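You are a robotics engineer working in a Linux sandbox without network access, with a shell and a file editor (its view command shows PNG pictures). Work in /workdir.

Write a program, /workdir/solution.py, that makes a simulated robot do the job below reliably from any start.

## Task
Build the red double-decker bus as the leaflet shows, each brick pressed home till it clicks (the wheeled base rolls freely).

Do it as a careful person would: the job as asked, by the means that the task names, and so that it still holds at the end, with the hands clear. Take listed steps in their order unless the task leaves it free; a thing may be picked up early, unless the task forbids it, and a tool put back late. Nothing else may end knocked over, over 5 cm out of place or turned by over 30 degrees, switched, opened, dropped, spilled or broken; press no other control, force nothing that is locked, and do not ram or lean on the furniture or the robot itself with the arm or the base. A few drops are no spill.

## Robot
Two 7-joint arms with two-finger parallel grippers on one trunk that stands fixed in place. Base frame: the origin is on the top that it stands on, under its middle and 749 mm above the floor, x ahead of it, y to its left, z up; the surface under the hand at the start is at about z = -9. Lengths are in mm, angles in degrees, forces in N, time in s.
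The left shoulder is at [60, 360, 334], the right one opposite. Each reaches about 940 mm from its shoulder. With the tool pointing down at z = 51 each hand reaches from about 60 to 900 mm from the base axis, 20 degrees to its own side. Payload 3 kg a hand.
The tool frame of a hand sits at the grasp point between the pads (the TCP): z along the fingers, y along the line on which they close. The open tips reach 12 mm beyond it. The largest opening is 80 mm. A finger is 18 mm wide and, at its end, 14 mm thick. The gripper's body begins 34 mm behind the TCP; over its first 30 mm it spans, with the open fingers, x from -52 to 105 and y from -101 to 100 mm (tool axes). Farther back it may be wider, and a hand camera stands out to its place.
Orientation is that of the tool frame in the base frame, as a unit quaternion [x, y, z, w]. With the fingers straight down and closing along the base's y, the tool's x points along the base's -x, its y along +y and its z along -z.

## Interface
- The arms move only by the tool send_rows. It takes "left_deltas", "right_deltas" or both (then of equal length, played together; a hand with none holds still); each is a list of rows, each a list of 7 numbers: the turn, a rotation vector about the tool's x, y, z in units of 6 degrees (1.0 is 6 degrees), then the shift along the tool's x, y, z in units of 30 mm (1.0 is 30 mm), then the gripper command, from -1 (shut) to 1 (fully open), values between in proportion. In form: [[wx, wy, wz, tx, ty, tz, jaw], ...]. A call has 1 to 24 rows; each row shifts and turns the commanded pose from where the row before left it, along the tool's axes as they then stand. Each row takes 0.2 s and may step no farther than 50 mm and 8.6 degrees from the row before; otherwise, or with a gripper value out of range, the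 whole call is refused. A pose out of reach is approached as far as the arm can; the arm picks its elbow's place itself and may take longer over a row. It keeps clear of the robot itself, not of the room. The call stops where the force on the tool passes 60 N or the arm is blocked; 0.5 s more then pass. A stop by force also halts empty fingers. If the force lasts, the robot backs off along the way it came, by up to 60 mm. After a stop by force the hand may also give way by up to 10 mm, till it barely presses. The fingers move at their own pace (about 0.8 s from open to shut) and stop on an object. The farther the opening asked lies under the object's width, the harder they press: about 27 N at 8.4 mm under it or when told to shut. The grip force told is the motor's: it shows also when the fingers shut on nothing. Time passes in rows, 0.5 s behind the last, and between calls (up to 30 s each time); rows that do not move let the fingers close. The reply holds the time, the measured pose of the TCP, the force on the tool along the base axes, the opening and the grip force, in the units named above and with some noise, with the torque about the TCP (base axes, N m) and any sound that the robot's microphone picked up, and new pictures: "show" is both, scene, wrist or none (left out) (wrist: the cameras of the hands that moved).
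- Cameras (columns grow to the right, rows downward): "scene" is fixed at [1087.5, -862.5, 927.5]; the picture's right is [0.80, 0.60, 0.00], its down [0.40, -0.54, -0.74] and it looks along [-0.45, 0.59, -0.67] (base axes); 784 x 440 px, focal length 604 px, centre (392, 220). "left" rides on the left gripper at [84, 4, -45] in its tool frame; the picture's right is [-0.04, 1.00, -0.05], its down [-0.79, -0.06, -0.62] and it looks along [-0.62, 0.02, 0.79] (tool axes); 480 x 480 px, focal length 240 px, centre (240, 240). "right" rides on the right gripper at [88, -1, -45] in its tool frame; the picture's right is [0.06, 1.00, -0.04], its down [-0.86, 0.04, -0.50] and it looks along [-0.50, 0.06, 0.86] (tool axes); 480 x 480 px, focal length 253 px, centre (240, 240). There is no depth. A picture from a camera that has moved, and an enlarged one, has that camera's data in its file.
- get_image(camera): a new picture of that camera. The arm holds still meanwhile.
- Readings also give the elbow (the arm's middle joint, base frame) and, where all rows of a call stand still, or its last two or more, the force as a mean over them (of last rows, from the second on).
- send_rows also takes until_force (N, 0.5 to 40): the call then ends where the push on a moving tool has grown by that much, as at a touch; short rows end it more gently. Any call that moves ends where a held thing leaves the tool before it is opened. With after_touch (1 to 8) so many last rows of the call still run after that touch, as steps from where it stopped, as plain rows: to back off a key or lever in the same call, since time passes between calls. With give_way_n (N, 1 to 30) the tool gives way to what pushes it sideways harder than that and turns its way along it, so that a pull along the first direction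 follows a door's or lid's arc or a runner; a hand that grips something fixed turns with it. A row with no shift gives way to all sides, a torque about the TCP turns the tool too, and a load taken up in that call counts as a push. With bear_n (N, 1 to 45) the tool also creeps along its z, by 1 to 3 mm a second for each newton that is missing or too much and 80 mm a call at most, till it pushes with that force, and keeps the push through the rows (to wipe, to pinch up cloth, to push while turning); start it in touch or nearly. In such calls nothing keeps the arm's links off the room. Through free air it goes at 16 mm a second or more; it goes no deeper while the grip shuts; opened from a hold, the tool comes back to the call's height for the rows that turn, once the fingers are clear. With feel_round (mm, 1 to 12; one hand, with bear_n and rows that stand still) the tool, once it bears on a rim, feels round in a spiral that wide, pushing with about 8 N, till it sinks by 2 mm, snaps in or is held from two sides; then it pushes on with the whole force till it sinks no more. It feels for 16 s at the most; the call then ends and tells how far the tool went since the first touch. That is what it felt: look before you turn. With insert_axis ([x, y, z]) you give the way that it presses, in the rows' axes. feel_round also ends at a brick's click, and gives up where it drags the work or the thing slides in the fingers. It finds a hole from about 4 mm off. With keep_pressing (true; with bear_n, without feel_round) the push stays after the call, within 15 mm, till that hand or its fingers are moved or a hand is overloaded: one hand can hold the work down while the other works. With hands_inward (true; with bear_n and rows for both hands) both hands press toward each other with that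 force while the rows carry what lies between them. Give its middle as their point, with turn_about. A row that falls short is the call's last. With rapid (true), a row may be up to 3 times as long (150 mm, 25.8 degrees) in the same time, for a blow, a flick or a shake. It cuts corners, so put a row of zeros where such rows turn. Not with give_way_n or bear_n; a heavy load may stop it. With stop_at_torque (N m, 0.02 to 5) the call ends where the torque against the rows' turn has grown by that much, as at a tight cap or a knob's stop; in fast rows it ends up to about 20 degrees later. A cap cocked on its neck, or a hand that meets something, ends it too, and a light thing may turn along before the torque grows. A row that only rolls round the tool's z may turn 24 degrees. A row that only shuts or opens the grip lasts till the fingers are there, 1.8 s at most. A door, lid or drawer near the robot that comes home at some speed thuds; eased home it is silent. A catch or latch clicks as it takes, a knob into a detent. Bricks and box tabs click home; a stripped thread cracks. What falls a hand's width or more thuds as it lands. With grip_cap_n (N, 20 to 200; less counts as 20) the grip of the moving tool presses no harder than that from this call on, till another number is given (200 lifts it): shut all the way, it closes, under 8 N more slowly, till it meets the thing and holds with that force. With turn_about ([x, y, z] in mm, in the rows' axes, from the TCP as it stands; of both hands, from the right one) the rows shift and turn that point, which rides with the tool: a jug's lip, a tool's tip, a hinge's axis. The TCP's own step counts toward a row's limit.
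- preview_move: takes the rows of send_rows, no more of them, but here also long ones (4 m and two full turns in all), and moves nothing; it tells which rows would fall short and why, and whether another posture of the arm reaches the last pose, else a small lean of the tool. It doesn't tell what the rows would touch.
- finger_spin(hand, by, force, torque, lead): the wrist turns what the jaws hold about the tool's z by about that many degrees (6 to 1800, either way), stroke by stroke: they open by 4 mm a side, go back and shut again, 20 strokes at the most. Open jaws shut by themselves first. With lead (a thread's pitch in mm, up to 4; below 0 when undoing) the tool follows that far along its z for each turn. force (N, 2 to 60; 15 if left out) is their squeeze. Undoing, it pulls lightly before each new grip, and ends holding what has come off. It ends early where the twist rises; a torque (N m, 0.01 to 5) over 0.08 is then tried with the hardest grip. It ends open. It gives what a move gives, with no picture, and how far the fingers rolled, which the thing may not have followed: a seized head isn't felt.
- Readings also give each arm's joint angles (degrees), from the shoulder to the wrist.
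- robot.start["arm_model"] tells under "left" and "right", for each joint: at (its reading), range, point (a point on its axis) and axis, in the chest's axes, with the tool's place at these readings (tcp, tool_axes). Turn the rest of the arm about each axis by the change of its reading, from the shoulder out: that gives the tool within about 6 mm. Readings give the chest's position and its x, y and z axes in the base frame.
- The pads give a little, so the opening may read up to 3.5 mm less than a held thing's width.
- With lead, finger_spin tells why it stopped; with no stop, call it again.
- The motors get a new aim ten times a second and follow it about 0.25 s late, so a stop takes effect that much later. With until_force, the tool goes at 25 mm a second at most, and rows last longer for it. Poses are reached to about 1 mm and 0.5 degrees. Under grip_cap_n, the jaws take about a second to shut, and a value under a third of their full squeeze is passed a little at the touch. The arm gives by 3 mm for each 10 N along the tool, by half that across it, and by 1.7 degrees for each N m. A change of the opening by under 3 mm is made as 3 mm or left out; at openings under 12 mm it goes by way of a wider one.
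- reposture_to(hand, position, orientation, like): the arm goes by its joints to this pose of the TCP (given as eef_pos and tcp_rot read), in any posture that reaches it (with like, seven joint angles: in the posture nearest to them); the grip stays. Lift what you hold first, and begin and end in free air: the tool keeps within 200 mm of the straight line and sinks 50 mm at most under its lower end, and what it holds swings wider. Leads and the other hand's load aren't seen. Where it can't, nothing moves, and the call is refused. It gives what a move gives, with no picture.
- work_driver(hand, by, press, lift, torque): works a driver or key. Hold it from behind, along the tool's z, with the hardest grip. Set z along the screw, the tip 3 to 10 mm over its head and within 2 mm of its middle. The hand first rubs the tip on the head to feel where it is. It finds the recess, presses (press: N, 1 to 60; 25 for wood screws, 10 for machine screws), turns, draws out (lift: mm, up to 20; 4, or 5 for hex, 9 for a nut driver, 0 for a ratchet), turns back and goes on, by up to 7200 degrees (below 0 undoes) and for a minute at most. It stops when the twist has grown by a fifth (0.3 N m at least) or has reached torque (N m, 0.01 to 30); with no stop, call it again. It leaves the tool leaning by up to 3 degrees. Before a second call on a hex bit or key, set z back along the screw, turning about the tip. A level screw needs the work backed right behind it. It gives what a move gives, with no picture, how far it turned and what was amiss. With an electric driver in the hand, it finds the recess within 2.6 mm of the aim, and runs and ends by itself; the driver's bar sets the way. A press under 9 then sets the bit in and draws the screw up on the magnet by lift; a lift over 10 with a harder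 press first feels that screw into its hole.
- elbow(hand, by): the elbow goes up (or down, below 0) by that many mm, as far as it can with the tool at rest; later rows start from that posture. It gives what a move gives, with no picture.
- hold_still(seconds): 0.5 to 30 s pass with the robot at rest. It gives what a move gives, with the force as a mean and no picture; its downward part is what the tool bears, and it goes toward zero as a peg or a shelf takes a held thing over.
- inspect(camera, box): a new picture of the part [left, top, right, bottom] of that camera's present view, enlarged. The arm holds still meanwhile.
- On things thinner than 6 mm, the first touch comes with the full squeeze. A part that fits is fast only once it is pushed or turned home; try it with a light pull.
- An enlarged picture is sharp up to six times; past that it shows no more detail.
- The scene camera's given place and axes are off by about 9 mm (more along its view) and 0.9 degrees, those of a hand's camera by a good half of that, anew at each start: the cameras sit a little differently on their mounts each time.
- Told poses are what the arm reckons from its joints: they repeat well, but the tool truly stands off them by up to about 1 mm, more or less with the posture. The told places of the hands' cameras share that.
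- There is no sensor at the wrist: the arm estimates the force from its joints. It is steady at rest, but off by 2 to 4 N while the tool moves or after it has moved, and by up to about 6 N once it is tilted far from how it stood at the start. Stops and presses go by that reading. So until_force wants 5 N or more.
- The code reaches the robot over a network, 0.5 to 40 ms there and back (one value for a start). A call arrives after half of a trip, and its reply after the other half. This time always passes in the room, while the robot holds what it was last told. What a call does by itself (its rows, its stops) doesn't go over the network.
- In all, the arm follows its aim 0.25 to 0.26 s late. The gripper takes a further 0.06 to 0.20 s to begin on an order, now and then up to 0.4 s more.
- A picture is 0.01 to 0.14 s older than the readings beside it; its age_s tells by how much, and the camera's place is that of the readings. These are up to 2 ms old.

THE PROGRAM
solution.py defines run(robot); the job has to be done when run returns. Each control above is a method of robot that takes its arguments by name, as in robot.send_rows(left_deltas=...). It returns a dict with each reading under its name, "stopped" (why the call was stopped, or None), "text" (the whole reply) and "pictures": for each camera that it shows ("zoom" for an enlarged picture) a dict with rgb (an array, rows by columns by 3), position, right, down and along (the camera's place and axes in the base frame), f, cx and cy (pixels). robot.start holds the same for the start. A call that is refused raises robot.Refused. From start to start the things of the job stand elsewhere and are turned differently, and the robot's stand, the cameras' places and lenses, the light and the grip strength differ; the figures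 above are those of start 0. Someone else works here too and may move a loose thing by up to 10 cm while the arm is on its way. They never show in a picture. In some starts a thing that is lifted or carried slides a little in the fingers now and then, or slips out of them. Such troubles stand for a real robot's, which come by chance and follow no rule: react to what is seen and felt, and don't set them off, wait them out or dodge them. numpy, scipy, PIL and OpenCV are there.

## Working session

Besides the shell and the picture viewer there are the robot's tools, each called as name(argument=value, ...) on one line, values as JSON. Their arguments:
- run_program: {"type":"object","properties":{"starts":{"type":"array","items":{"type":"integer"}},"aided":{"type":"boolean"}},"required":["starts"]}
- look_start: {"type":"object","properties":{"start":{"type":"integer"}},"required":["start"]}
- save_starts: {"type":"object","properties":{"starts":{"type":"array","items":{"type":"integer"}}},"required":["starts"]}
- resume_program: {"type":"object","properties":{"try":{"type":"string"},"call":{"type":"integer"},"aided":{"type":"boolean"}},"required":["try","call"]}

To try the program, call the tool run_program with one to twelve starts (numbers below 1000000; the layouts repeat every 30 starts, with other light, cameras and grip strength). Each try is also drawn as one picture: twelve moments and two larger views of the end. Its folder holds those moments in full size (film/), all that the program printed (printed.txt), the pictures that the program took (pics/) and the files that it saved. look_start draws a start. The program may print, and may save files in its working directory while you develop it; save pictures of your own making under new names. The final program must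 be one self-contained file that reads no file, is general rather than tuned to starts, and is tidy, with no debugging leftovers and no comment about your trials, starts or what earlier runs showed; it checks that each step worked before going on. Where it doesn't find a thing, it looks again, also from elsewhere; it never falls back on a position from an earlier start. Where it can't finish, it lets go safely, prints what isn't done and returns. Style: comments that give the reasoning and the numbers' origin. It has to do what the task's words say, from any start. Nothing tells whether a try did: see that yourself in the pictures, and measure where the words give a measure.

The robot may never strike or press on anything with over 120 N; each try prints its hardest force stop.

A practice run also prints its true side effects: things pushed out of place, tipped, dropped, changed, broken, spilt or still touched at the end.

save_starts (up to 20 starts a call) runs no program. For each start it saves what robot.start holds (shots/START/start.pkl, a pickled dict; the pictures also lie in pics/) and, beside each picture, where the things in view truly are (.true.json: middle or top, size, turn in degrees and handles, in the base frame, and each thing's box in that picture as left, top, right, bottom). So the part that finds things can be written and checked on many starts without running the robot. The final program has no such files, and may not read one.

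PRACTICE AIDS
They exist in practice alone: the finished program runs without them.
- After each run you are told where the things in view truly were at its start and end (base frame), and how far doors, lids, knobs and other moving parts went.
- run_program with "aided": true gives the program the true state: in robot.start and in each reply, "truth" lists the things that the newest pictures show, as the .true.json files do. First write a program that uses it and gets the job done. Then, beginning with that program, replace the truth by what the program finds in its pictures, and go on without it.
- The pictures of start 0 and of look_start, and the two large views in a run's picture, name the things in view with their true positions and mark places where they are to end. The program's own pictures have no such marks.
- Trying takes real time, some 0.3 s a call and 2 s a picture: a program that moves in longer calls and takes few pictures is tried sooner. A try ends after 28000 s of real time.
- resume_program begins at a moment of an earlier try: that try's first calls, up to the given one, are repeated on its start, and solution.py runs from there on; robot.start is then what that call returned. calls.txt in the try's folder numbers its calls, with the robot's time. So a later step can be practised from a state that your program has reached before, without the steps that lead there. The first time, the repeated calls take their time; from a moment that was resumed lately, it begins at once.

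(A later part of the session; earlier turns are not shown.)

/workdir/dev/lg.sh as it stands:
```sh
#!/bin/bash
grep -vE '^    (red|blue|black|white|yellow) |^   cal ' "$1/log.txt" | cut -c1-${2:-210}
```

run_program(starts=[180,303,304,306,307,308,309,310,312,315,316,317])

```text
start 180: the program ran to its end; ended at 923 s after 668 calls; force stops 0; side effects: none; picture: runs/028_start180/film.png
truly, at the start (base frame, mm): black wheeled base middle [528.0, -22.0, 18.0], turned 165.0 degrees; red two-by-four brick middle [531.0, 188.0, 11.0], turned -144.0 degrees; red two-by-four brick middle [368.0, -188.0, 11.0], turned -65.0 degrees; yellow two-by-two brick middle [370.0, -83.0, 11.0], turned 42.0 degrees; black two-by-two brick middle [381.0, -384.0, 11.0], turned -126.0 degrees; light blue two-by-four brick middle [410.0, 177.0, 11.0], turned -37.0 degrees; light blue two-by-four brick middle [690.0, 216.0, 11.0], turned 97.0 degrees; white two-by-three building plate middle [478.0, -379.0, 5.0], turned -92.0 degrees; white two-by-four building plate middle [557.0, -161.0, 5.0], turned -92.0 degrees; white two-by-three building plate middle [649.0, -325.0, 5.0], turned -51.0 degrees; red two-by-four brick middle [365.0, -316.0, 11.0], turned 21.0 degrees; red two-by-four brick middle [437.0, 111.0, 11.0], turned -15.0 degrees; black two-by-two brick middle [478.0, -144.0, 11.0], turned 42.0 degrees; light blue two-by-four brick middle [609.0, -213.0, 11.0], turned 43.0 degrees; red two-by-two brick middle [531.0, -302.0, 11.0], turned 132.0 degrees; light blue two-by-four brick middle [611.0, -401.0, 11.0], turned -131.0 degrees
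truly, at the end (base frame, mm): black wheeled base middle [569.0, -39.0, 18.0], turned 176.0 degrees; red two-by-four brick middle [616.0, -43.0, 88.0], turned -4.0 degrees; red two-by-four brick middle [616.0, -43.0, 43.0], turned -4.0 degrees; yellow two-by-two brick middle [505.0, -35.0, 43.0], turned -4.0 degrees; black two-by-two brick middle [505.0, -35.0, 88.0], turned -4.0 degrees; light blue two-by-four brick middle [521.0, -36.0, 62.0], turned 176.0 degrees; light blue two-by-four brick middle [616.0, -43.0, 107.0], turned 176.0 degrees; white two-by-three building plate middle [513.0, -36.0, 75.0], turned -4.0 degrees; white two-by-four building plate middle [569.0, -40.0, 75.0], turned 176.0 degrees; white two-by-three building plate middle [624.0, -43.0, 75.0], turned 176.0 degrees; red two-by-four brick middle [553.0, -38.0, 88.0], turned 176.0 degrees; red two-by-four brick middle [553.0, -38.0, 43.0], turned 176.0 degrees; black two-by-two brick middle [632.0, -44.0, 62.0], turned -4.0 degrees; light blue two-by-four brick middle [585.0, -41.0, 62.0], turned -4.0 degrees; red two-by-two brick middle [569.0, -40.0, 107.0], turned 86.0 degrees; light blue two-by-four brick middle [521.0, -36.0, 107.0], turned -4.0 degrees
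Setback: the blue 2x4 brick isn't where it was
Setback: the blue 2x4 brick slipped out of the fingers
The bus is built.

start 303: the program ran to its end; ended at 1123 s after 755 calls; force stops 0; side effects: none; picture: runs/028_start303/film.png
truly, at the start (base frame, mm): black wheeled base middle [385.0, 33.0, 21.0], turned 108.0 degrees; red two-by-four brick middle [445.0, 187.0, 14.0], turned -11.0 degrees; red two-by-four brick middle [602.0, 257.0, 14.0], turned -12.0 degrees; yellow two-by-two brick middle [521.0, -221.0, 14.0], turned 67.0 degrees; black two-by-two brick middle [344.0, -137.0, 14.0], turned -5.0 degrees; light blue two-by-four brick middle [497.0, -298.0, 14.0], turned 47.0 degrees; light blue two-by-four brick middle [542.0, -408.0, 14.0], turned -23.0 degrees; white two-by-three building plate middle [287.0, -268.0, 8.0], turned 89.0 degrees; white two-by-four building plate middle [374.0, -282.0, 8.0], turned -47.0 degrees; white two-by-three building plate middle [590.0, -246.0, 8.0], turned -150.0 degrees; red two-by-four brick middle [448.0, -191.0, 14.0], turned -103.0 degrees; red two-by-four brick middle [504.0, -1.0, 14.0], turned 5.0 degrees; black two-by-two brick middle [632.0, -155.0, 14.0], turned 29.0 degrees; light blue two-by-four brick middle [374.0, -398.0, 14.0], turned 19.0 degrees; red two-by-two brick middle [322.0, -185.0, 14.0], turned 3.0 degrees; light blue two-by-four brick middle [690.0, 232.0, 14.0], turned 2.0 degrees
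truly, at the end (base frame, mm): black wheeled base middle [476.0, 33.0, 21.0], turned 167.0 degrees; red two-by-four brick middle [461.0, 37.0, 46.0], turned 167.0 degrees; red two-by-four brick middle [461.0, 36.0, 91.0], turned 167.0 degrees; yellow two-by-two brick middle [414.0, 47.0, 46.0], turned 167.0 degrees; black two-by-two brick middle [414.0, 47.0, 91.0], turned 77.0 degrees; light blue two-by-four brick middle [430.0, 43.0, 66.0], turned 167.0 degrees; light blue two-by-four brick middle [523.0, 22.0, 110.0], turned -13.0 degrees; white two-by-three building plate middle [531.0, 21.0, 78.0], turned 167.0 degrees; white two-by-four building plate middle [476.0, 33.0, 78.0], turned -13.0 degrees; white two-by-three building plate middle [422.0, 45.0, 78.0], turned -13.0 degrees; red two-by-four brick middle [523.0, 22.0, 91.0], turned 167.0 degrees; red two-by-four brick middle [523.0, 23.0, 46.0], turned 167.0 degrees; black two-by-two brick middle [539.0, 19.0, 66.0], turned -103.0 degrees; light blue two-by-four brick middle [414.0, 47.0, 111.0], turned 167.0 degrees; red two-by-two brick middle [476.0, 33.0, 110.0], turned 77.0 degrees; light blue two-by-four brick middle [492.0, 30.0, 66.0], turned -13.0 degrees
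Setback: the left hand didn't get where it was sent (stopped in row 15 (left hand): the held thing left the tool; the commanded pose is now the measured one)
Setback: the red 2x4 brick slipped out of the fingers
Setback: the black 2x10 base slipped out of the fingers
Setback: the yellow 2x2 brick slipped out of the fingers
Setback: the blue 2x4 brick isn't in its place
The bus is built.

start 304: the program ran to its end; ended at 842 s after 562 calls; force stops 0; side effects: none; picture: runs/028_start304/film.png
truly, at the start (base frame, mm): black wheeled base middle [641.0, -18.0, 27.0], turned -178.0 degrees; red two-by-four brick middle [474.0, -312.0, 20.0], turned -43.0 degrees; red two-by-four brick middle [487.0, -115.0, 20.0], turned 79.0 degrees; yellow two-by-two brick middle [426.0, -19.0, 20.0], turned 26.0 degrees; black two-by-two brick middle [396.0, -223.0, 20.0], turned 117.0 degrees; light blue two-by-four brick middle [739.0, 356.0, 20.0], turned 44.0 degrees; light blue two-by-four brick middle [409.0, -125.0, 20.0], turned 27.0 degrees; white two-by-three building plate middle [667.0, -310.0, 14.0], turned -82.0 degrees; white two-by-four building plate middle [673.0, -192.0, 14.0], turned 63.0 degrees; white two-by-three building plate middle [500.0, -268.0, 14.0], turned 128.0 degrees; red two-by-four brick middle [708.0, 207.0, 20.0], turned 82.0 degrees; red two-by-four brick middle [540.0, 184.0, 20.0], turned 90.0 degrees; black two-by-two brick middle [453.0, -216.0, 20.0], turned -156.0 degrees; light blue two-by-four brick middle [645.0, -100.0, 20.0], turned -173.0 degrees; red two-by-two brick middle [516.0, 282.0, 20.0], turned -79.0 degrees; light blue two-by-four brick middle [488.0, -2.0, 20.0], turned 45.0 degrees
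truly, at the end (base frame, mm): black wheeled base middle [625.0, -21.0, 27.0], turned -110.0 degrees; red two-by-four brick middle [630.0, -5.0, 97.0], turned 70.0 degrees; red two-by-four brick middle [609.0, -66.0, 52.0], turned 70.0 degrees; yellow two-by-two brick middle [647.0, 40.0, 52.0], turned 70.0 degrees; black two-by-two brick middle [647.0, 40.0, 97.0], turned 160.0 degrees; light blue two-by-four brick middle [641.0, 25.0, 116.0], turned 70.0 degrees; light blue two-by-four brick middle [642.0, 25.0, 72.0], turned 70.0 degrees; white two-by-three building plate middle [606.0, -73.0, 84.0], turned -110.0 degrees; white two-by-four building plate middle [625.0, -21.0, 84.0], turned 70.0 degrees; white two-by-three building plate middle [644.0, 32.0, 84.0], turned 70.0 degrees; red two-by-four brick middle [609.0, -66.0, 97.0], turned 70.0 degrees; red two-by-four brick middle [631.0, -6.0, 52.0], turned 70.0 degrees; black two-by-two brick middle [603.0, -81.0, 72.0], turned -110.0 degrees; light blue two-by-four brick middle [608.0, -66.0, 116.0], turned -110.0 degrees; red two-by-two brick middle [625.0, -20.0, 116.0], turned -110.0 degrees; light blue two-by-four brick middle [620.0, -36.0, 72.0], turned 70.0 degrees
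The bus is built.

start 306: the program ran to its end; ended at 784 s after 553 calls; force stops 0; side effects: none; picture: runs/028_start306/film.png
truly, at the start (base frame, mm): black wheeled base middle [469.0, 210.0, 24.0], turned 82.0 degrees; red two-by-four brick middle [617.0, -175.0, 18.0], turned 23.0 degrees; red two-by-four brick middle [597.0, 154.0, 18.0], turned -11.0 degrees; yellow two-by-two brick middle [543.0, 38.0, 18.0], turned -9.0 degrees; black two-by-two brick middle [419.0, -244.0, 18.0], turned -160.0 degrees; light blue two-by-four brick middle [642.0, 272.0, 18.0], turned -68.0 degrees; light blue two-by-four brick middle [427.0, -89.0, 18.0], turned 149.0 degrees; white two-by-three building plate middle [680.0, -300.0, 12.0], turned -48.0 degrees; white two-by-four building plate middle [519.0, -246.0, 12.0], turned 72.0 degrees; white two-by-three building plate middle [513.0, -102.0, 12.0], turned -134.0 degrees; red two-by-four brick middle [693.0, 20.0, 18.0], turned -153.0 degrees; red two-by-four brick middle [687.0, 192.0, 18.0], turned -10.0 degrees; black two-by-two brick middle [519.0, -17.0, 18.0], turned -20.0 degrees; light blue two-by-four brick middle [546.0, -168.0, 18.0], turned 94.0 degrees; red two-by-two brick middle [470.0, -156.0, 18.0], turned -24.0 degrees; light blue two-by-four brick middle [364.0, -298.0, 18.0], turned -148.0 degrees
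truly, at the end (base frame, mm): black wheeled base middle [472.0, 147.0, 24.0], turned 84.0 degrees; red two-by-four brick middle [474.0, 163.0, 95.0], turned 84.0 degrees; red two-by-four brick middle [467.0, 99.0, 50.0], turned -96.0 degrees; yellow two-by-two brick middle [479.0, 211.0, 50.0], turned 174.0 degrees; black two-by-two brick middle [479.0, 211.0, 95.0], turned -96.0 degrees; light blue two-by-four brick middle [471.0, 131.0, 69.0], turned -96.0 degrees; light blue two-by-four brick middle [477.0, 195.0, 69.0], turned 84.0 degrees; white two-by-three building plate middle [478.0, 203.0, 82.0], turned -96.0 degrees; white two-by-four building plate middle [472.0, 147.0, 82.0], turned 84.0 degrees; white two-by-three building plate middle [467.0, 92.0, 82.0], turned -96.0 degrees; red two-by-four brick middle [467.0, 99.0, 95.0], turned -96.0 degrees; red two-by-four brick middle [474.0, 163.0, 50.0], turned -96.0 degrees; black two-by-two brick middle [466.0, 84.0, 69.0], turned -6.0 degrees; light blue two-by-four brick middle [467.0, 99.0, 114.0], turned 84.0 degrees; red two-by-two brick middle [472.0, 147.0, 114.0], turned -6.0 degrees; light blue two-by-four brick middle [477.0, 195.0, 114.0], turned -96.0 degrees
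The bus is built.

start 307: the program ran to its end; ended at 747 s after 489 calls; force stops 0; side effects: none; picture: runs/028_start307/film.png
truly, at the start (base frame, mm): black wheeled base middle [469.0, -17.0, 24.0], turned 169.0 degrees; red two-by-four brick middle [679.0, -192.0, 18.0], turned 34.0 degrees; red two-by-four brick middle [571.0, -100.0, 18.0], turned -114.0 degrees; yellow two-by-two brick middle [685.0, 39.0, 18.0], turned 35.0 degrees; black two-by-two brick middle [372.0, -273.0, 18.0], turned 75.0 degrees; light blue two-by-four brick middle [670.0, 312.0, 18.0], turned -54.0 degrees; light blue two-by-four brick middle [492.0, -311.0, 18.0], turned -62.0 degrees; white two-by-three building plate middle [632.0, -118.0, 12.0], turned -24.0 degrees; white two-by-four building plate middle [398.0, -118.0, 12.0], turned 125.0 degrees; white two-by-three building plate middle [652.0, -276.0, 12.0], turned 64.0 degrees; red two-by-four brick middle [702.0, -101.0, 18.0], turned 96.0 degrees; red two-by-four brick middle [715.0, 207.0, 18.0], turned 143.0 degrees; black two-by-two brick middle [593.0, -18.0, 18.0], turned 5.0 degrees; light blue two-by-four brick middle [511.0, 206.0, 18.0], turned -153.0 degrees; red two-by-two brick middle [492.0, -144.0, 18.0], turned -70.0 degrees; light blue two-by-four brick middle [573.0, -198.0, 18.0], turned -30.0 degrees
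truly, at the end (base frame, mm): black wheeled base middle [466.0, 66.0, 24.0], turned 82.0 degrees; red two-by-four brick middle [459.0, 19.0, 95.0], turned 81.0 degrees; red two-by-four brick middle [459.0, 19.0, 50.0], turned -99.0 degrees; yellow two-by-two brick middle [475.0, 130.0, 50.0], turned -8.0 degrees; black two-by-two brick middle [475.0, 130.0, 95.0], turned 81.0 degrees; light blue two-by-four brick middle [459.0, 19.0, 114.0], turned -99.0 degrees; light blue two-by-four brick middle [473.0, 114.0, 114.0], turned -99.0 degrees; white two-by-three building plate middle [458.0, 11.0, 82.0], turned -99.0 degrees; white two-by-four building plate middle [466.0, 66.0, 82.0], turned 81.0 degrees; white two-by-three building plate middle [474.0, 122.0, 82.0], turned 81.0 degrees; red two-by-four brick middle [468.0, 82.0, 95.0], turned 81.0 degrees; red two-by-four brick middle [468.0, 82.0, 50.0], turned 82.0 degrees; black two-by-two brick middle [456.0, 3.0, 69.0], turned -9.0 degrees; light blue two-by-four brick middle [473.0, 114.0, 69.0], turned -98.0 degrees; red two-by-two brick middle [466.0, 66.0, 114.0], turned -99.0 degrees; light blue two-by-four brick middle [464.0, 51.0, 69.0], turned -99.0 degrees
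The bus is built.

start 308: the program ran to its end; ended at 848 s after 618 calls; force stops 0; side effects: none; picture: runs/028_start308/film.png
truly, at the start (base frame, mm): black wheeled base middle [472.0, 137.0, 21.0], turned 94.0 degrees; red two-by-four brick middle [587.0, 268.0, 15.0], turned -169.0 degrees; red two-by-four brick middle [428.0, -155.0, 15.0], turned 89.0 degrees; yellow two-by-two brick middle [565.0, -314.0, 15.0], turned -73.0 degrees; black two-by-two brick middle [366.0, -72.0, 15.0], turned -75.0 degrees; light blue two-by-four brick middle [684.0, 259.0, 15.0], turned 23.0 degrees; light blue two-by-four brick middle [340.0, -262.0, 15.0], turned -128.0 degrees; white two-by-three building plate middle [600.0, -388.0, 8.0], turned 129.0 degrees; white two-by-four building plate middle [512.0, -377.0, 8.0], turned -122.0 degrees; white two-by-three building plate middle [536.0, -115.0, 8.0], turned -60.0 degrees; red two-by-four brick middle [550.0, 55.0, 15.0], turned 160.0 degrees; red two-by-four brick middle [659.0, -100.0, 15.0], turned 97.0 degrees; black two-by-two brick middle [615.0, -172.0, 15.0], turned 179.0 degrees; light blue two-by-four brick middle [432.0, -344.0, 15.0], turned 152.0 degrees; red two-by-two brick middle [576.0, -45.0, 15.0], turned -21.0 degrees; light blue two-by-four brick middle [495.0, -235.0, 15.0], turned 79.0 degrees
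truly, at the end (base frame, mm): black wheeled base middle [470.0, 124.0, 21.0], turned 96.0 degrees; red two-by-four brick middle [475.0, 76.0, 47.0], turned 96.0 degrees; red two-by-four brick middle [468.0, 140.0, 92.0], turned 96.0 degrees; yellow two-by-two brick middle [463.0, 187.0, 47.0], turned 6.0 degrees; black two-by-two brick middle [476.0, 60.0, 66.0], turned -84.0 degrees; light blue two-by-four brick middle [471.0, 108.0, 66.0], turned -84.0 degrees; light blue two-by-four brick middle [474.0, 76.0, 111.0], turned -84.0 degrees; white two-by-three building plate middle [464.0, 179.0, 79.0], turned 96.0 degrees; white two-by-four building plate middle [470.0, 124.0, 79.0], turned -84.0 degrees; white two-by-three building plate middle [475.0, 68.0, 79.0], turned -84.0 degrees; red two-by-four brick middle [468.0, 140.0, 47.0], turned -84.0 degrees; red two-by-four brick middle [474.0, 76.0, 92.0], turned 96.0 degrees; black two-by-two brick middle [463.0, 187.0, 92.0], turned -174.0 degrees; light blue two-by-four brick middle [465.0, 171.0, 111.0], turned -84.0 degrees; red two-by-two brick middle [470.0, 124.0, 111.0], turned 6.0 degrees; light blue two-by-four brick middle [465.0, 171.0, 66.0], turned 96.0 degrees
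Setback: the blue 2x4 brick isn't where it was
Setback: the white 2x4 plate slipped out of the fingers
The bus is built.

start 309: the program ran to its end; ended at 886 s after 623 calls; force stops 0; side effects: none; picture: runs/028_start309/film.png
truly, at the start (base frame, mm): black wheeled base middle [662.0, 31.0, 18.0], turned 170.0 degrees; red two-by-four brick middle [584.0, 220.0, 11.0], turned 6.0 degrees; red two-by-four brick middle [699.0, -133.0, 11.0], turned -55.0 degrees; yellow two-by-two brick middle [536.0, -266.0, 11.0], turned -122.0 degrees; black two-by-two brick middle [578.0, -258.0, 11.0], turned 167.0 degrees; light blue two-by-four brick middle [649.0, 391.0, 11.0], turned -100.0 degrees; light blue two-by-four brick middle [471.0, -214.0, 11.0], turned -9.0 degrees; white two-by-three building plate middle [575.0, -127.0, 5.0], turned -149.0 degrees; white two-by-four building plate middle [652.0, -50.0, 5.0], turned -140.0 degrees; white two-by-three building plate middle [418.0, -118.0, 5.0], turned 99.0 degrees; red two-by-four brick middle [479.0, 174.0, 11.0], turned 138.0 degrees; red two-by-four brick middle [732.0, -220.0, 11.0], turned 54.0 degrees; black two-by-two brick middle [521.0, 40.0, 11.0], turned 15.0 degrees; light blue two-by-four brick middle [493.0, -152.0, 11.0], turned 26.0 degrees; red two-by-two brick middle [529.0, 101.0, 11.0], turned -33.0 degrees; light blue two-by-four brick middle [462.0, 371.0, 11.0], turned 144.0 degrees
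truly, at the end (base frame, mm): black wheeled base middle [611.0, 6.0, 18.0], turned -113.0 degrees; red two-by-four brick middle [629.0, 51.0, 43.0], turned 67.0 degrees; red two-by-four brick middle [605.0, -8.0, 43.0], turned -113.0 degrees; yellow two-by-two brick middle [586.0, -53.0, 43.0], turned -23.0 degrees; black two-by-two brick middle [586.0, -53.0, 88.0], turned 157.0 degrees; light blue two-by-four brick middle [592.0, -38.0, 107.0], turned -113.0 degrees; light blue two-by-four brick middle [592.0, -38.0, 62.0], turned 67.0 degrees; white two-by-three building plate middle [632.0, 58.0, 75.0], turned 67.0 degrees; white two-by-four building plate middle [611.0, 6.0, 75.0], turned -113.0 degrees; white two-by-three building plate middle [589.0, -45.0, 75.0], turned 67.0 degrees; red two-by-four brick middle [629.0, 51.0, 88.0], turned -113.0 degrees; red two-by-four brick middle [604.0, -8.0, 88.0], turned 67.0 degrees; black two-by-two brick middle [635.0, 65.0, 62.0], turned 157.0 degrees; light blue two-by-four brick middle [617.0, 21.0, 62.0], turned 67.0 degrees; red two-by-two brick middle [610.0, 6.0, 107.0], turned -113.0 degrees; light blue two-by-four brick middle [629.0, 51.0, 107.0], turned -113.0 degrees
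Setback: the white 2x4 plate isn't where it was
The bus is built.

start 310: the program ran to its end; ended at 1138 s after 801 calls; force stops 1, the hardest at 60 N; side effects: none; picture: runs/028_start310/film.png
truly, at the start (base frame, mm): black wheeled base middle [466.0, 54.0, 19.0], turned 2.0 degrees; red two-by-four brick middle [628.0, 333.0, 13.0], turned -179.0 degrees; red two-by-four brick middle [680.0, -213.0, 13.0], turned 105.0 degrees; yellow two-by-two brick middle [689.0, -139.0, 13.0], turned 14.0 degrees; black two-by-two brick middle [602.0, -314.0, 13.0], turned -72.0 degrees; light blue two-by-four brick middle [642.0, 54.0, 13.0], turned 81.0 degrees; light blue two-by-four brick middle [612.0, -220.0, 13.0], turned -71.0 degrees; white two-by-three building plate middle [613.0, -128.0, 6.0], turned -110.0 degrees; white two-by-four building plate middle [712.0, -22.0, 6.0], turned -109.0 degrees; white two-by-three building plate middle [719.0, -333.0, 5.0], turned -173.0 degrees; red two-by-four brick middle [541.0, 226.0, 13.0], turned -102.0 degrees; red two-by-four brick middle [459.0, -273.0, 13.0], turned -166.0 degrees; black two-by-two brick middle [618.0, -55.0, 13.0], turned 81.0 degrees; light blue two-by-four brick middle [425.0, -164.0, 13.0], turned 167.0 degrees; red two-by-two brick middle [551.0, -77.0, 13.0], turned 175.0 degrees; light blue two-by-four brick middle [401.0, 156.0, 13.0], turned 80.0 degrees
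truly, at the end (base frame, mm): black wheeled base middle [476.0, 69.0, 19.0], turned 4.0 degrees; red two-by-four brick middle [492.0, 71.0, 45.0], turned -176.0 degrees; red two-by-four brick middle [492.0, 71.0, 90.0], turned 4.0 degrees; yellow two-by-two brick middle [540.0, 74.0, 45.0], turned -86.0 degrees; black two-by-two brick middle [540.0, 74.0, 90.0], turned -86.0 degrees; light blue two-by-four brick middle [460.0, 68.0, 64.0], turned 4.0 degrees; light blue two-by-four brick middle [540.0, 74.0, 109.0], turned -176.0 degrees; white two-by-three building plate middle [421.0, 65.0, 77.0], turned 4.0 degrees; white two-by-four building plate middle [476.0, 69.0, 77.0], turned -176.0 degrees; white two-by-three building plate middle [532.0, 73.0, 77.0], turned -176.0 degrees; red two-by-four brick middle [429.0, 66.0, 45.0], turned -176.0 degrees; red two-by-four brick middle [429.0, 66.0, 90.0], turned 4.0 degrees; black two-by-two brick middle [413.0, 65.0, 64.0], turned -176.0 degrees; light blue two-by-four brick middle [429.0, 66.0, 109.0], turned -176.0 degrees; red two-by-two brick middle [476.0, 69.0, 109.0], turned 94.0 degrees; light blue two-by-four brick middle [524.0, 73.0, 64.0], turned -176.0 degrees
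Setback: the blue 2x4 brick isn't where it was
Setback: the black 2x10 base isn't where it was
Setback: the black 2x10 base isn't where it was
The bus is built.

start 312: the program ran to its end; ended at 722 s after 493 calls; force stops 0; side effects: none; picture: runs/028_start312/film.png
truly, at the start (base frame, mm): black wheeled base middle [430.0, 163.0, 23.0], turned 101.0 degrees; red two-by-four brick middle [643.0, -51.0, 17.0], turned 19.0 degrees; red two-by-four brick middle [607.0, 417.0, 17.0], turned 17.0 degrees; yellow two-by-two brick middle [525.0, 86.0, 17.0], turned -88.0 degrees; light blue two-by-four brick middle [490.0, 230.0, 17.0], turned 65.0 degrees; white two-by-three building plate middle [664.0, -234.0, 10.0], turned -98.0 degrees; white two-by-four building plate middle [498.0, -5.0, 10.0], turned 132.0 degrees; white two-by-three building plate middle [527.0, -123.0, 10.0], turned 130.0 degrees; red two-by-four brick middle [397.0, 379.0, 17.0], turned -41.0 degrees; red two-by-four brick middle [547.0, 357.0, 17.0], turned -109.0 degrees; black two-by-two brick middle [625.0, 141.0, 17.0], turned -4.0 degrees; red two-by-two brick middle [414.0, -36.0, 17.0], turned -15.0 degrees; light blue two-by-four brick middle [590.0, -226.0, 17.0], turned -47.0 degrees; red two-by-five building plate middle [595.0, 68.0, 10.0], turned 131.0 degrees; red two-by-five building plate middle [490.0, 428.0, 10.0], turned -113.0 degrees; toy wheel middle [441.0, 231.0, 19.0], turned to -0.0 degrees (shut 0.0, open 360.0)
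truly, at the end (base frame, mm): black wheeled base middle [432.0, 160.0, 23.0], turned 102.0 degrees; red two-by-four brick middle [442.0, 113.0, 94.0], turned 102.0 degrees; red two-by-four brick middle [428.0, 175.0, 94.0], turned -78.0 degrees; yellow two-by-two brick middle [418.0, 222.0, 49.0], turned -78.0 degrees; black two-by-two brick middle [418.0, 222.0, 94.0], turned 102.0 degrees; light blue two-by-four brick middle [421.0, 207.0, 68.0], turned 102.0 degrees; light blue two-by-four brick middle [435.0, 144.0, 68.0], turned 102.0 degrees; white two-by-three building plate middle [420.0, 214.0, 81.0], turned -78.0 degrees; white two-by-four building plate middle [432.0, 160.0, 81.0], turned 102.0 degrees; white two-by-three building plate middle [443.0, 105.0, 81.0], turned 102.0 degrees; red two-by-four brick middle [428.0, 175.0, 49.0], turned -78.0 degrees; red two-by-four brick middle [442.0, 113.0, 49.0], turned -78.0 degrees; black two-by-two brick middle [445.0, 97.0, 68.0], turned 12.0 degrees; light blue two-by-four brick middle [442.0, 113.0, 113.0], turned -78.0 degrees; red two-by-two brick middle [432.0, 160.0, 113.0], turned 12.0 degrees; light blue two-by-four brick middle [421.0, 207.0, 113.0], turned -78.0 degrees
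truly, parts that move: toy wheel turns from 0 (shut) to 360 (open) degrees: -0 at the start, -0 to -0 on the way, -0 at the end
Setback: the yellow 2x2 brick slipped out of the fingers
The bus is built.

start 315: the program ran to its end; ended at 796 s after 508 calls; force stops 0; side effects: none; picture: runs/028_start315/film.png
truly, at the start (base frame, mm): black wheeled base middle [421.0, 28.0, 20.0], turned -153.0 degrees; red two-by-four brick middle [718.0, -152.0, 14.0], turned -136.0 degrees; red two-by-four brick middle [466.0, -368.0, 14.0], turned 18.0 degrees; yellow two-by-two brick middle [564.0, -236.0, 14.0], turned 92.0 degrees; black two-by-two brick middle [521.0, -24.0, 14.0], turned 179.0 degrees; light blue two-by-four brick middle [629.0, 194.0, 14.0], turned -26.0 degrees; light blue two-by-four brick middle [560.0, -329.0, 14.0], turned -20.0 degrees; white two-by-three building plate middle [582.0, -171.0, 7.0], turned -172.0 degrees; white two-by-four building plate middle [645.0, -284.0, 7.0], turned -82.0 degrees; white two-by-three building plate middle [653.0, -73.0, 7.0], turned -50.0 degrees; red two-by-four brick middle [549.0, 327.0, 14.0], turned -78.0 degrees; red two-by-four brick middle [441.0, -287.0, 14.0], turned -83.0 degrees; black two-by-two brick middle [450.0, 278.0, 14.0], turned -12.0 degrees; light blue two-by-four brick middle [466.0, -119.0, 14.0], turned -155.0 degrees; red two-by-two brick middle [505.0, -153.0, 14.0], turned 102.0 degrees; light blue two-by-four brick middle [372.0, 203.0, 14.0], turned 16.0 degrees
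truly, at the end (base frame, mm): black wheeled base middle [397.0, 87.0, 20.0], turned -78.0 degrees; red two-by-four brick middle [394.0, 102.0, 46.0], turned -78.0 degrees; red two-by-four brick middle [393.0, 102.0, 90.0], turned -78.0 degrees; yellow two-by-two brick middle [383.0, 149.0, 46.0], turned 102.0 degrees; black two-by-two brick middle [411.0, 24.0, 65.0], turned 102.0 degrees; light blue two-by-four brick middle [407.0, 40.0, 110.0], turned -78.0 degrees; light blue two-by-four brick middle [386.0, 134.0, 110.0], turned 102.0 degrees; white two-by-three building plate middle [385.0, 141.0, 78.0], turned -78.0 degrees; white two-by-four building plate middle [397.0, 87.0, 78.0], turned -77.0 degrees; white two-by-three building plate middle [409.0, 32.0, 78.0], turned -78.0 degrees; red two-by-four brick middle [407.0, 40.0, 46.0], turned -78.0 degrees; red two-by-four brick middle [407.0, 40.0, 90.0], turned -78.0 degrees; black two-by-two brick middle [383.0, 149.0, 90.0], turned 13.0 degrees; light blue two-by-four brick middle [387.0, 134.0, 65.0], turned -78.0 degrees; red two-by-two brick middle [397.0, 87.0, 110.0], turned 103.0 degrees; light blue two-by-four brick middle [400.0, 71.0, 65.0], turned -78.0 degrees
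Setback: the red 2x4 brick slipped out of the fingers
The bus is built.

start 316: the program ran to its end; ended at 824 s after 562 calls; force stops 0; side effects: none; picture: runs/028_start316/film.png
truly, at the start (base frame, mm): black wheeled base middle [486.0, 42.0, 20.0], turned -113.0 degrees; red two-by-four brick middle [613.0, 36.0, 13.0], turned -112.0 degrees; red two-by-four brick middle [469.0, -192.0, 13.0], turned 139.0 degrees; yellow two-by-two brick middle [453.0, -326.0, 13.0], turned -14.0 degrees; light blue two-by-four brick middle [602.0, -211.0, 13.0], turned -55.0 degrees; light blue two-by-four brick middle [716.0, 144.0, 13.0], turned 32.0 degrees; white two-by-three building plate middle [656.0, -268.0, 7.0], turned 104.0 degrees; white two-by-four building plate middle [551.0, -307.0, 7.0], turned 39.0 degrees; white two-by-three building plate middle [396.0, -196.0, 7.0], turned -151.0 degrees; red two-by-four brick middle [326.0, -321.0, 13.0], turned -146.0 degrees; red two-by-four brick middle [392.0, -126.0, 13.0], turned 50.0 degrees; black two-by-two brick middle [645.0, -28.0, 13.0], turned -60.0 degrees; light blue two-by-four brick middle [723.0, 79.0, 13.0], turned -134.0 degrees; red two-by-two brick middle [488.0, 247.0, 13.0], turned -152.0 degrees; light blue two-by-four brick middle [769.0, 265.0, 13.0], turned -20.0 degrees; red two-by-five building plate middle [532.0, -46.0, 7.0], turned 32.0 degrees
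truly, at the end (base frame, mm): black wheeled base middle [481.0, 38.0, 20.0], turned -113.0 degrees; red two-by-four brick middle [487.0, 52.0, 45.0], turned 67.0 degrees; red two-by-four brick middle [462.0, -7.0, 90.0], turned 67.0 degrees; yellow two-by-two brick middle [506.0, 97.0, 45.0], turned -23.0 degrees; black two-by-two brick middle [506.0, 97.0, 90.0], turned 67.0 degrees; light blue two-by-four brick middle [462.0, -7.0, 110.0], turned -113.0 degrees; light blue two-by-four brick middle [475.0, 23.0, 65.0], turned 67.0 degrees; white two-by-three building plate middle [503.0, 89.0, 78.0], turned 67.0 degrees; white two-by-four building plate middle [481.0, 38.0, 78.0], turned 67.0 degrees; white two-by-three building plate middle [459.0, -14.0, 77.0], turned -113.0 degrees; red two-by-four brick middle [487.0, 52.0, 90.0], turned 67.0 degrees; red two-by-four brick middle [463.0, -7.0, 45.0], turned 67.0 degrees; black two-by-two brick middle [456.0, -21.0, 65.0], turned -23.0 degrees; light blue two-by-four brick middle [500.0, 82.0, 65.0], turned 67.0 degrees; red two-by-two brick middle [481.0, 38.0, 110.0], turned 157.0 degrees; light blue two-by-four brick middle [499.0, 82.0, 110.0], turned 67.0 degrees
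Setback: the blue 2x4 brick isn't where it was
The bus is built.

start 317: the program ran to its end; ended at 866 s after 580 calls; force stops 0; side effects: none; picture: runs/028_start317/film.png
truly, at the start (base frame, mm): black wheeled base middle [442.0, -170.0, 23.0], turned -57.0 degrees; red two-by-four brick middle [628.0, -555.0, 17.0], turned 125.0 degrees; red two-by-four brick middle [644.0, -321.0, 17.0], turned -179.0 degrees; yellow two-by-two brick middle [564.0, -250.0, 17.0], turned 168.0 degrees; black two-by-two brick middle [456.0, -466.0, 17.0], turned -22.0 degrees; light blue two-by-four brick middle [630.0, -9.0, 17.0], turned 106.0 degrees; light blue two-by-four brick middle [498.0, -570.0, 17.0], turned 156.0 degrees; white two-by-three building plate middle [745.0, -342.0, 11.0], turned 22.0 degrees; white two-by-four building plate middle [732.0, -424.0, 11.0], turned 117.0 degrees; white two-by-three building plate middle [700.0, -201.0, 11.0], turned -17.0 degrees; red two-by-four brick middle [420.0, -22.0, 17.0], turned 117.0 degrees; red two-by-four brick middle [403.0, 44.0, 17.0], turned 26.0 degrees; black two-by-two brick middle [512.0, -298.0, 17.0], turned 47.0 degrees; light blue two-by-four brick middle [626.0, -394.0, 17.0], turned 175.0 degrees; red two-by-two brick middle [750.0, -521.0, 17.0], turned 167.0 degrees; light blue two-by-four brick middle [568.0, -82.0, 17.0], turned 1.0 degrees
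truly, at the end (base frame, mm): black wheeled base middle [444.0, -175.0, 23.0], turned -91.0 degrees; red two-by-four brick middle [444.0, -159.0, 94.0], turned -91.0 degrees; red two-by-four brick middle [443.0, -223.0, 94.0], turned -91.0 degrees; yellow two-by-two brick middle [445.0, -111.0, 49.0], turned 89.0 degrees; black two-by-two brick middle [445.0, -111.0, 94.0], turned -1.0 degrees; light blue two-by-four brick middle [444.0, -127.0, 68.0], turned 89.0 degrees; light blue two-by-four brick middle [444.0, -127.0, 113.0], turned -91.0 degrees; white two-by-three building plate middle [445.0, -119.0, 81.0], turned 89.0 degrees; white two-by-four building plate middle [444.0, -175.0, 81.0], turned 89.0 degrees; white two-by-three building plate middle [443.0, -231.0, 81.0], turned 89.0 degrees; red two-by-four brick middle [443.0, -223.0, 49.0], turned 89.0 degrees; red two-by-four brick middle [444.0, -159.0, 49.0], turned 89.0 degrees; black two-by-two brick middle [443.0, -239.0, 68.0], turned 179.0 degrees; light blue two-by-four brick middle [443.0, -223.0, 113.0], turned -91.0 degrees; red two-by-two brick middle [444.0, -175.0, 113.0], turned -91.0 degrees; light blue two-by-four brick middle [444.0, -191.0, 68.0], turned -91.0 degrees
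Setback: the red 2x4 brick isn't where it was
The bus is built.
```

```bash
cd /workdir/dev; ./lg.sh ../runs/028_start303 200 | tail -80
```

```text
MOVE blue 2x4 brick [417.07  46.31 103.35] 931.9
   examine left blue 2x4 brick mark 0.9 change [-0.39  0.87 -0.61 -0.34  0.02 -0.05] z 100.21 tilt 0.28
   hover left yaw 0 lean 0.28 open 40.6 cost -7.25 mark 0.91 [ 0.19 -0.09  0.2  -0.    0.06 -0.02]
   shut short -0.44 z 118.87 err [ 0.64 -0.26 -0.34] 31.0 24.6 [-0.1 -0.9  0.1] 975.4
   free? 0.81 [ 2.21 -0.84 -0.33 -0.17 -1.11  0.22]
   load mark 0.87 [ 0.08  0.31 -0.19  0.07  0.08  0.19] sd [0.13 0.02 0.07 0.11 0.06 0.06]
   put blue 2x4 brick [ 406.99 -104.07    2.53] -102.88 tipped 0.0 lean 0.45 short 0.72 [-1.6 -2.9  1.5] [ 33.7  38.2  17.9 117.8 -23.8  27.1 -33.7]
ADD 15 blue 2x4 brick [ 406.99 -104.07    2.53] 986.4 cpu 226.51
   examine right blue 2x4 brick mark 0.9 change [-0.41 -0.2  -0.18  0.13 -0.01 -0.3 ] z -0.18 tilt 0.13
   hover right yaw 180 lean 0.0 open 40.6 cost -7.25 mark 0.94 [-0.01 -0.15 -0.05  0.11  0.04  0.05]
   shut short -0.05 z 18.95 err [ 0.46  0.08 -0.05] 31.0 24.2 [0.8 0.2 0.5] 1000.6
   load mark 0.88 [ 0.07 -0.36  0.54  0.01  0.06  0.02] sd [0.14 0.03 0.08 0.12 0.07 0.07]
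   bus mark 0.85 [-0.19  0.16 -0.57 -0.16 -1.05 -0.09] sd [0.04 0.04 0.1  0.17 0.13 0.06] [  40.   15.    8.  129.   -5.   36. -116.]
     stage [ 0.03  0.18 -5.23 -0.09 -0.28  0.08] away -1.0
     press [ 0.07 -0.28  4.13] h 4.13 F [ 0.4 -0.4  1.4] lead [-0.08  0.25 -1.3 ] [0.11 0.17 0.05]
     press [0.47 0.12 3.93] h 3.93 F [-0.9 -3.5  8.3] lead [-0.48  0.02 -3.5 ] [-0.03  0.1   0.1 ]
     press [-0.13 -0.08  3.73] h 3.73 F [-0.4 -1.9  9.9] lead [-0.85 -0.82 -5.7 ] [-0.04  0.07  0.01]
     press [-0.23 -0.08  3.63] h 3.63 F [-0.4 -1.7 14.2] lead [-1.18 -1.52 -8.  ] [-0.03  0.17  0.05]
   pressed 0 0 click False False [-0.19  0.13 -4.03 -0.1  -0.39  0.08] [ 1.1 -0.6 -1.6]
   free? 0.88 [ 6.77  0.2   4.48 -0.11 -4.01 -0.39]
   examine right black 2x10 base mark 0.68 change [-5.5  -0.13 -0.1   0.04 -0.15 -0.17] z 0.04 tilt 0.06
   marks 0.6 0.78
   CHECK False [-0.07  0.59  4.52  0.14  0.11  0.04]
     press [ 0.33 -0.52  4.81] h 4.81 F [ 0.1  0.2 -0.4] lead [-0.37  0.62 -0.4 ] [0.1  0.01 0.01]
     press [-0.07  0.38  3.31] h 3.31 F [-0.4 -1.   2.6] lead [-0.22  0.16 -1.3 ] [ 0.16  0.02 -0.03]
     press [-0.17  0.38  3.31] h 3.31 F [-0.7 -1.7  8.1] lead [-0.12 -0.27 -3.7 ] [ 0.17  0.09 -0.01]
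     press [ 0.53 -0.02  3.41] h 3.41 F [-0.6 -1.1 12. ] lead [-1.25 -0.91 -6.2 ] [ 0.15  0.13 -0.04]
     press [-0.37 -0.02  3.21] h 3.21 F [ 0.3  1.3 15.2] lead [-1.34 -1.55 -8.4 ] [ 0.15  0.15 -0.04]
     press [-0.37 -0.02  3.01] h 3.01 F [ 0.1 -0.2 20.1] lead [ -1.5   -1.91 -10.6 ] [ 0.16  0.23 -0.07]
     press [-0.17 -0.12  1.21] h 1.21 F [ 0.4 -0.5 21.6] lead [ -1.88  -2.35 -11.2 ] [0.06 0.33 0.03]
      heard click 1032.1
     press [ 0.33 -0.32  0.41] h 0.41 F [ 1.3  2.  23.5] lead [ -2.69  -2.64 -12.8 ] [0.12 0.36 0.06]
   examine right black 2x10 base mark 0.74 change [-0.11  0.2  -0.03 -0.05 -0.02  0.02] z -0.03 tilt 0.05
   marks 0.59 0.78
   CHECK True [ 0.14  0.32  0.48 -0.28 -0.63  0.21]
ADD 16 red 2x5 plate [618.05 -81.44   2.35] 1037.0 cpu 231.45
   examine right red 2x5 plate mark 0.89 change [ 0.25  0.58 -0.18 -0.09 -0.07 -0.27] z -0.18 tilt 0.11
   hover right yaw 0 lean 0.0 open 40.6 cost -7.25 mark 0.89 [ 0.41 -0.14  0.27 -0.15  0.03  0.  ]
      stopped 1049.2 stopped in row 10 (right hand): the force on the tool changed by as much as was asked; the commanded pose now  [618.  -80.1  15. ] [-0.7  1.1  0.7] 40.0
   shut short -0.87 z 14.03 err [-0.36  0.06  0.33] 30.9 24.2 [0.5 0.6 0. ] 1052.0
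   load mark 0.86 [ 0.26  0.32  0.1   0.03 -0.16 -0.  ] sd [0.14 0.02 0.09 0.12 0.07 0.05]
   bus mark 0.76 [-0.03 -0.27  0.6  -0.06  0.01 -0.02] sd [0.04 0.05 0.11 0.18 0.15 0.07] [ 69.  24. -30. 117.  17.  44.  42.]
     stage [-0.39 -0.17 -6.02 -0.2   0.08  0.25] away 0.0
     stage [ 0.07  0.03 -5.52 -0.2   0.08  0.25] away 0.0
     press [-0.06  0.15  3.82] h 3.82 F [0.3 0.3 1.4] lead [ 0.05 -0.14 -0.7 ] [ 0.09 -0.02  0.11]
     press [ 0.64 -0.15  3.62] h 3.62 F [ 0.2 -1.3  6.7] lead [-0.56  0.08 -2.9 ] [0.1  0.08 0.19]
     press [-0.36  0.05  3.52] h 3.52 F [ 0.2  0.7 10.3] lead [-0.6  -0.61 -5.2 ] [0.09 0.05 0.13]
     press [-0.36  0.15  3.32] h 3.32 F [-0.2 -0.5 14.6] lead [-0.84 -1.13 -7.4 ] [0.06 0.08 0.08]
     press [ 0.44 -0.05  3.32] h 3.32 F [-0.4  0.2 17.8] lead [-1.92 -1.57 -9.8 ] [0.02 0.14 0.11]
     press [-0.66  0.35  2.72] h 2.72 F [-0.3  0.5 22.2] lead [ -1.77  -2.36 -11.6 ] [0.03 0.15 0.11]
      heard click 1065.0
     press [-0.56  0.25  0.22] h 0.22 F [ 0.   2.2 22. ] lead [ -1.93  -2.94 -11.5 ] [0.03 0.15 0.  ]
   pressed 0 0 click True True [ 0.93  0.65 -0.42 -0.33 -0.02  0.12] [-0.2  1.6  0.8]
   straighten [ 59.  14. -16. 120.   5.  47. -38.] [ 44.  13.  -0. 120.   0.  46. -34.] [-0.23 -0.42 -0.21 -0.01  0.31 -0.02]
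   examine right black 2x10 base mark 0.73 change [ 0.86  1.25 -0.33  0.06  0.   -0.07] z 0.13 tilt 0.02
   marks 0.76 0.72
   CHECK True [-0.02 -0.13 -0.17 -0.21  0.35 -0.21]
ADD 17 red 2x5 plate [677.07  56.96   2.17] 1072.8 cpu 234.49
   straighten [ 14.  43.  14.  94. -13.  45.   6.] [26. 42.  0. 94. -1. 45. -1.] [-0.17 -0.7   0.13 -0.04  0.13  0.09]
   examine left red 2x5 plate mark 0.88 change [ 1.72  0.15  0.3   0.09 -0.01  0.36] z 0.3 tilt 0.09
   hover left yaw 180 lean 0.0 open 40.6 cost -7.25 mark 0.89 [-0.25 -0.19  0.12  0.13  0.16  0.05]
      stopped 1090.2 stopped in row 10 (left hand): the force on the tool changed by as much as was asked; the commanded pose now l [675.4  57.8  15. ] [ 0.6 -2.1  2.2] 40.0
   shut short -1.18 z 13.42 err [-0.39  0.1  -0.28] 30.9 24.1 [ 0.5 -0.9  1.1] 1093.0
   load mark 0.83 [ 0.29 -0.3  -0.18 -0.   -0.1   0.39] sd [0.13 0.02 0.08 0.12 0.07 0.05]
   bus mark 0.75 [ 0.23  0.18 -0.37 -0.    0.09  0.29] sd [0.04 0.06 0.12 0.18 0.14 0.07] [   1.    8.   38.  138.   -9.   36. -147.]
     stage [ 0.27  0.26 -5.69  0.05  0.03  0.33] away -1.0
     stage [-0.13 -0.16 -5.99  0.05  0.03 -0.25] away -1.0
     press [-0.    0.29  4.09] h 4.09 F [0.4 0.6 1.1] lead [-0.02 -0.25 -0.5 ] [0.25 0.18 0.  ]
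     press [0.6  0.09 3.79] h 3.79 F [0.3 0.5 6.1] lead [-0.57 -0.21 -2.6 ] [0.34 0.17 0.  ]
     press [0.5  0.09 3.69] h 3.69 F [ 0.4  1.1 11.3] lead [-1.47  0.25 -4.9 ] [ 0.37  0.26 -0.02]
     press [-0.    0.29  3.49] h 3.49 F [ 0.2  1.4 15.4] lead [-1.87  0.58 -7.1 ] [ 0.43  0.17 -0.02]
     press [0.5  0.29 3.29] h 3.29 F [ 0.3  1.1 20.7] lead [-2.89  0.98 -9.3 ] [ 0.36  0.22 -0.03]
     press [-0.    0.49  0.79] h 0.79 F [-1.4  2.5 21.6] lead [-3.31  1.15 -9.2 ] [ 0.18  0.06 -0.02]
      heard click 1108.7
     press [-0.    0.49  0.29] h 0.29 F [-0.6  2.5 24.9] lead [ -4.02   1.52 -11.1 ] [0.27 0.09 0.01]
   pressed 0 0 click True True [ 0.09 -0.52 -0.49  0.09  0.37 -0.25] [ 0.3 -2.7  0.9]
   straighten [ 10.   8.  28. 130.  -5.  44. -61.] [ 37.   7.   2. 130.   0.  44. -65.] [-0.26 -0.21 -0.12  0.25  0.02  0.13]
   examine left black 2x10 base mark 0.71 change [ 0.64 -2.12  0.42 -0.42 -0.25  0.16] z 0.21 tilt 0.45
   marks 0.68 0.72
   CHECK True [ 0.71  0.67 -0.59  1.03 -0.52 -0.08]
```

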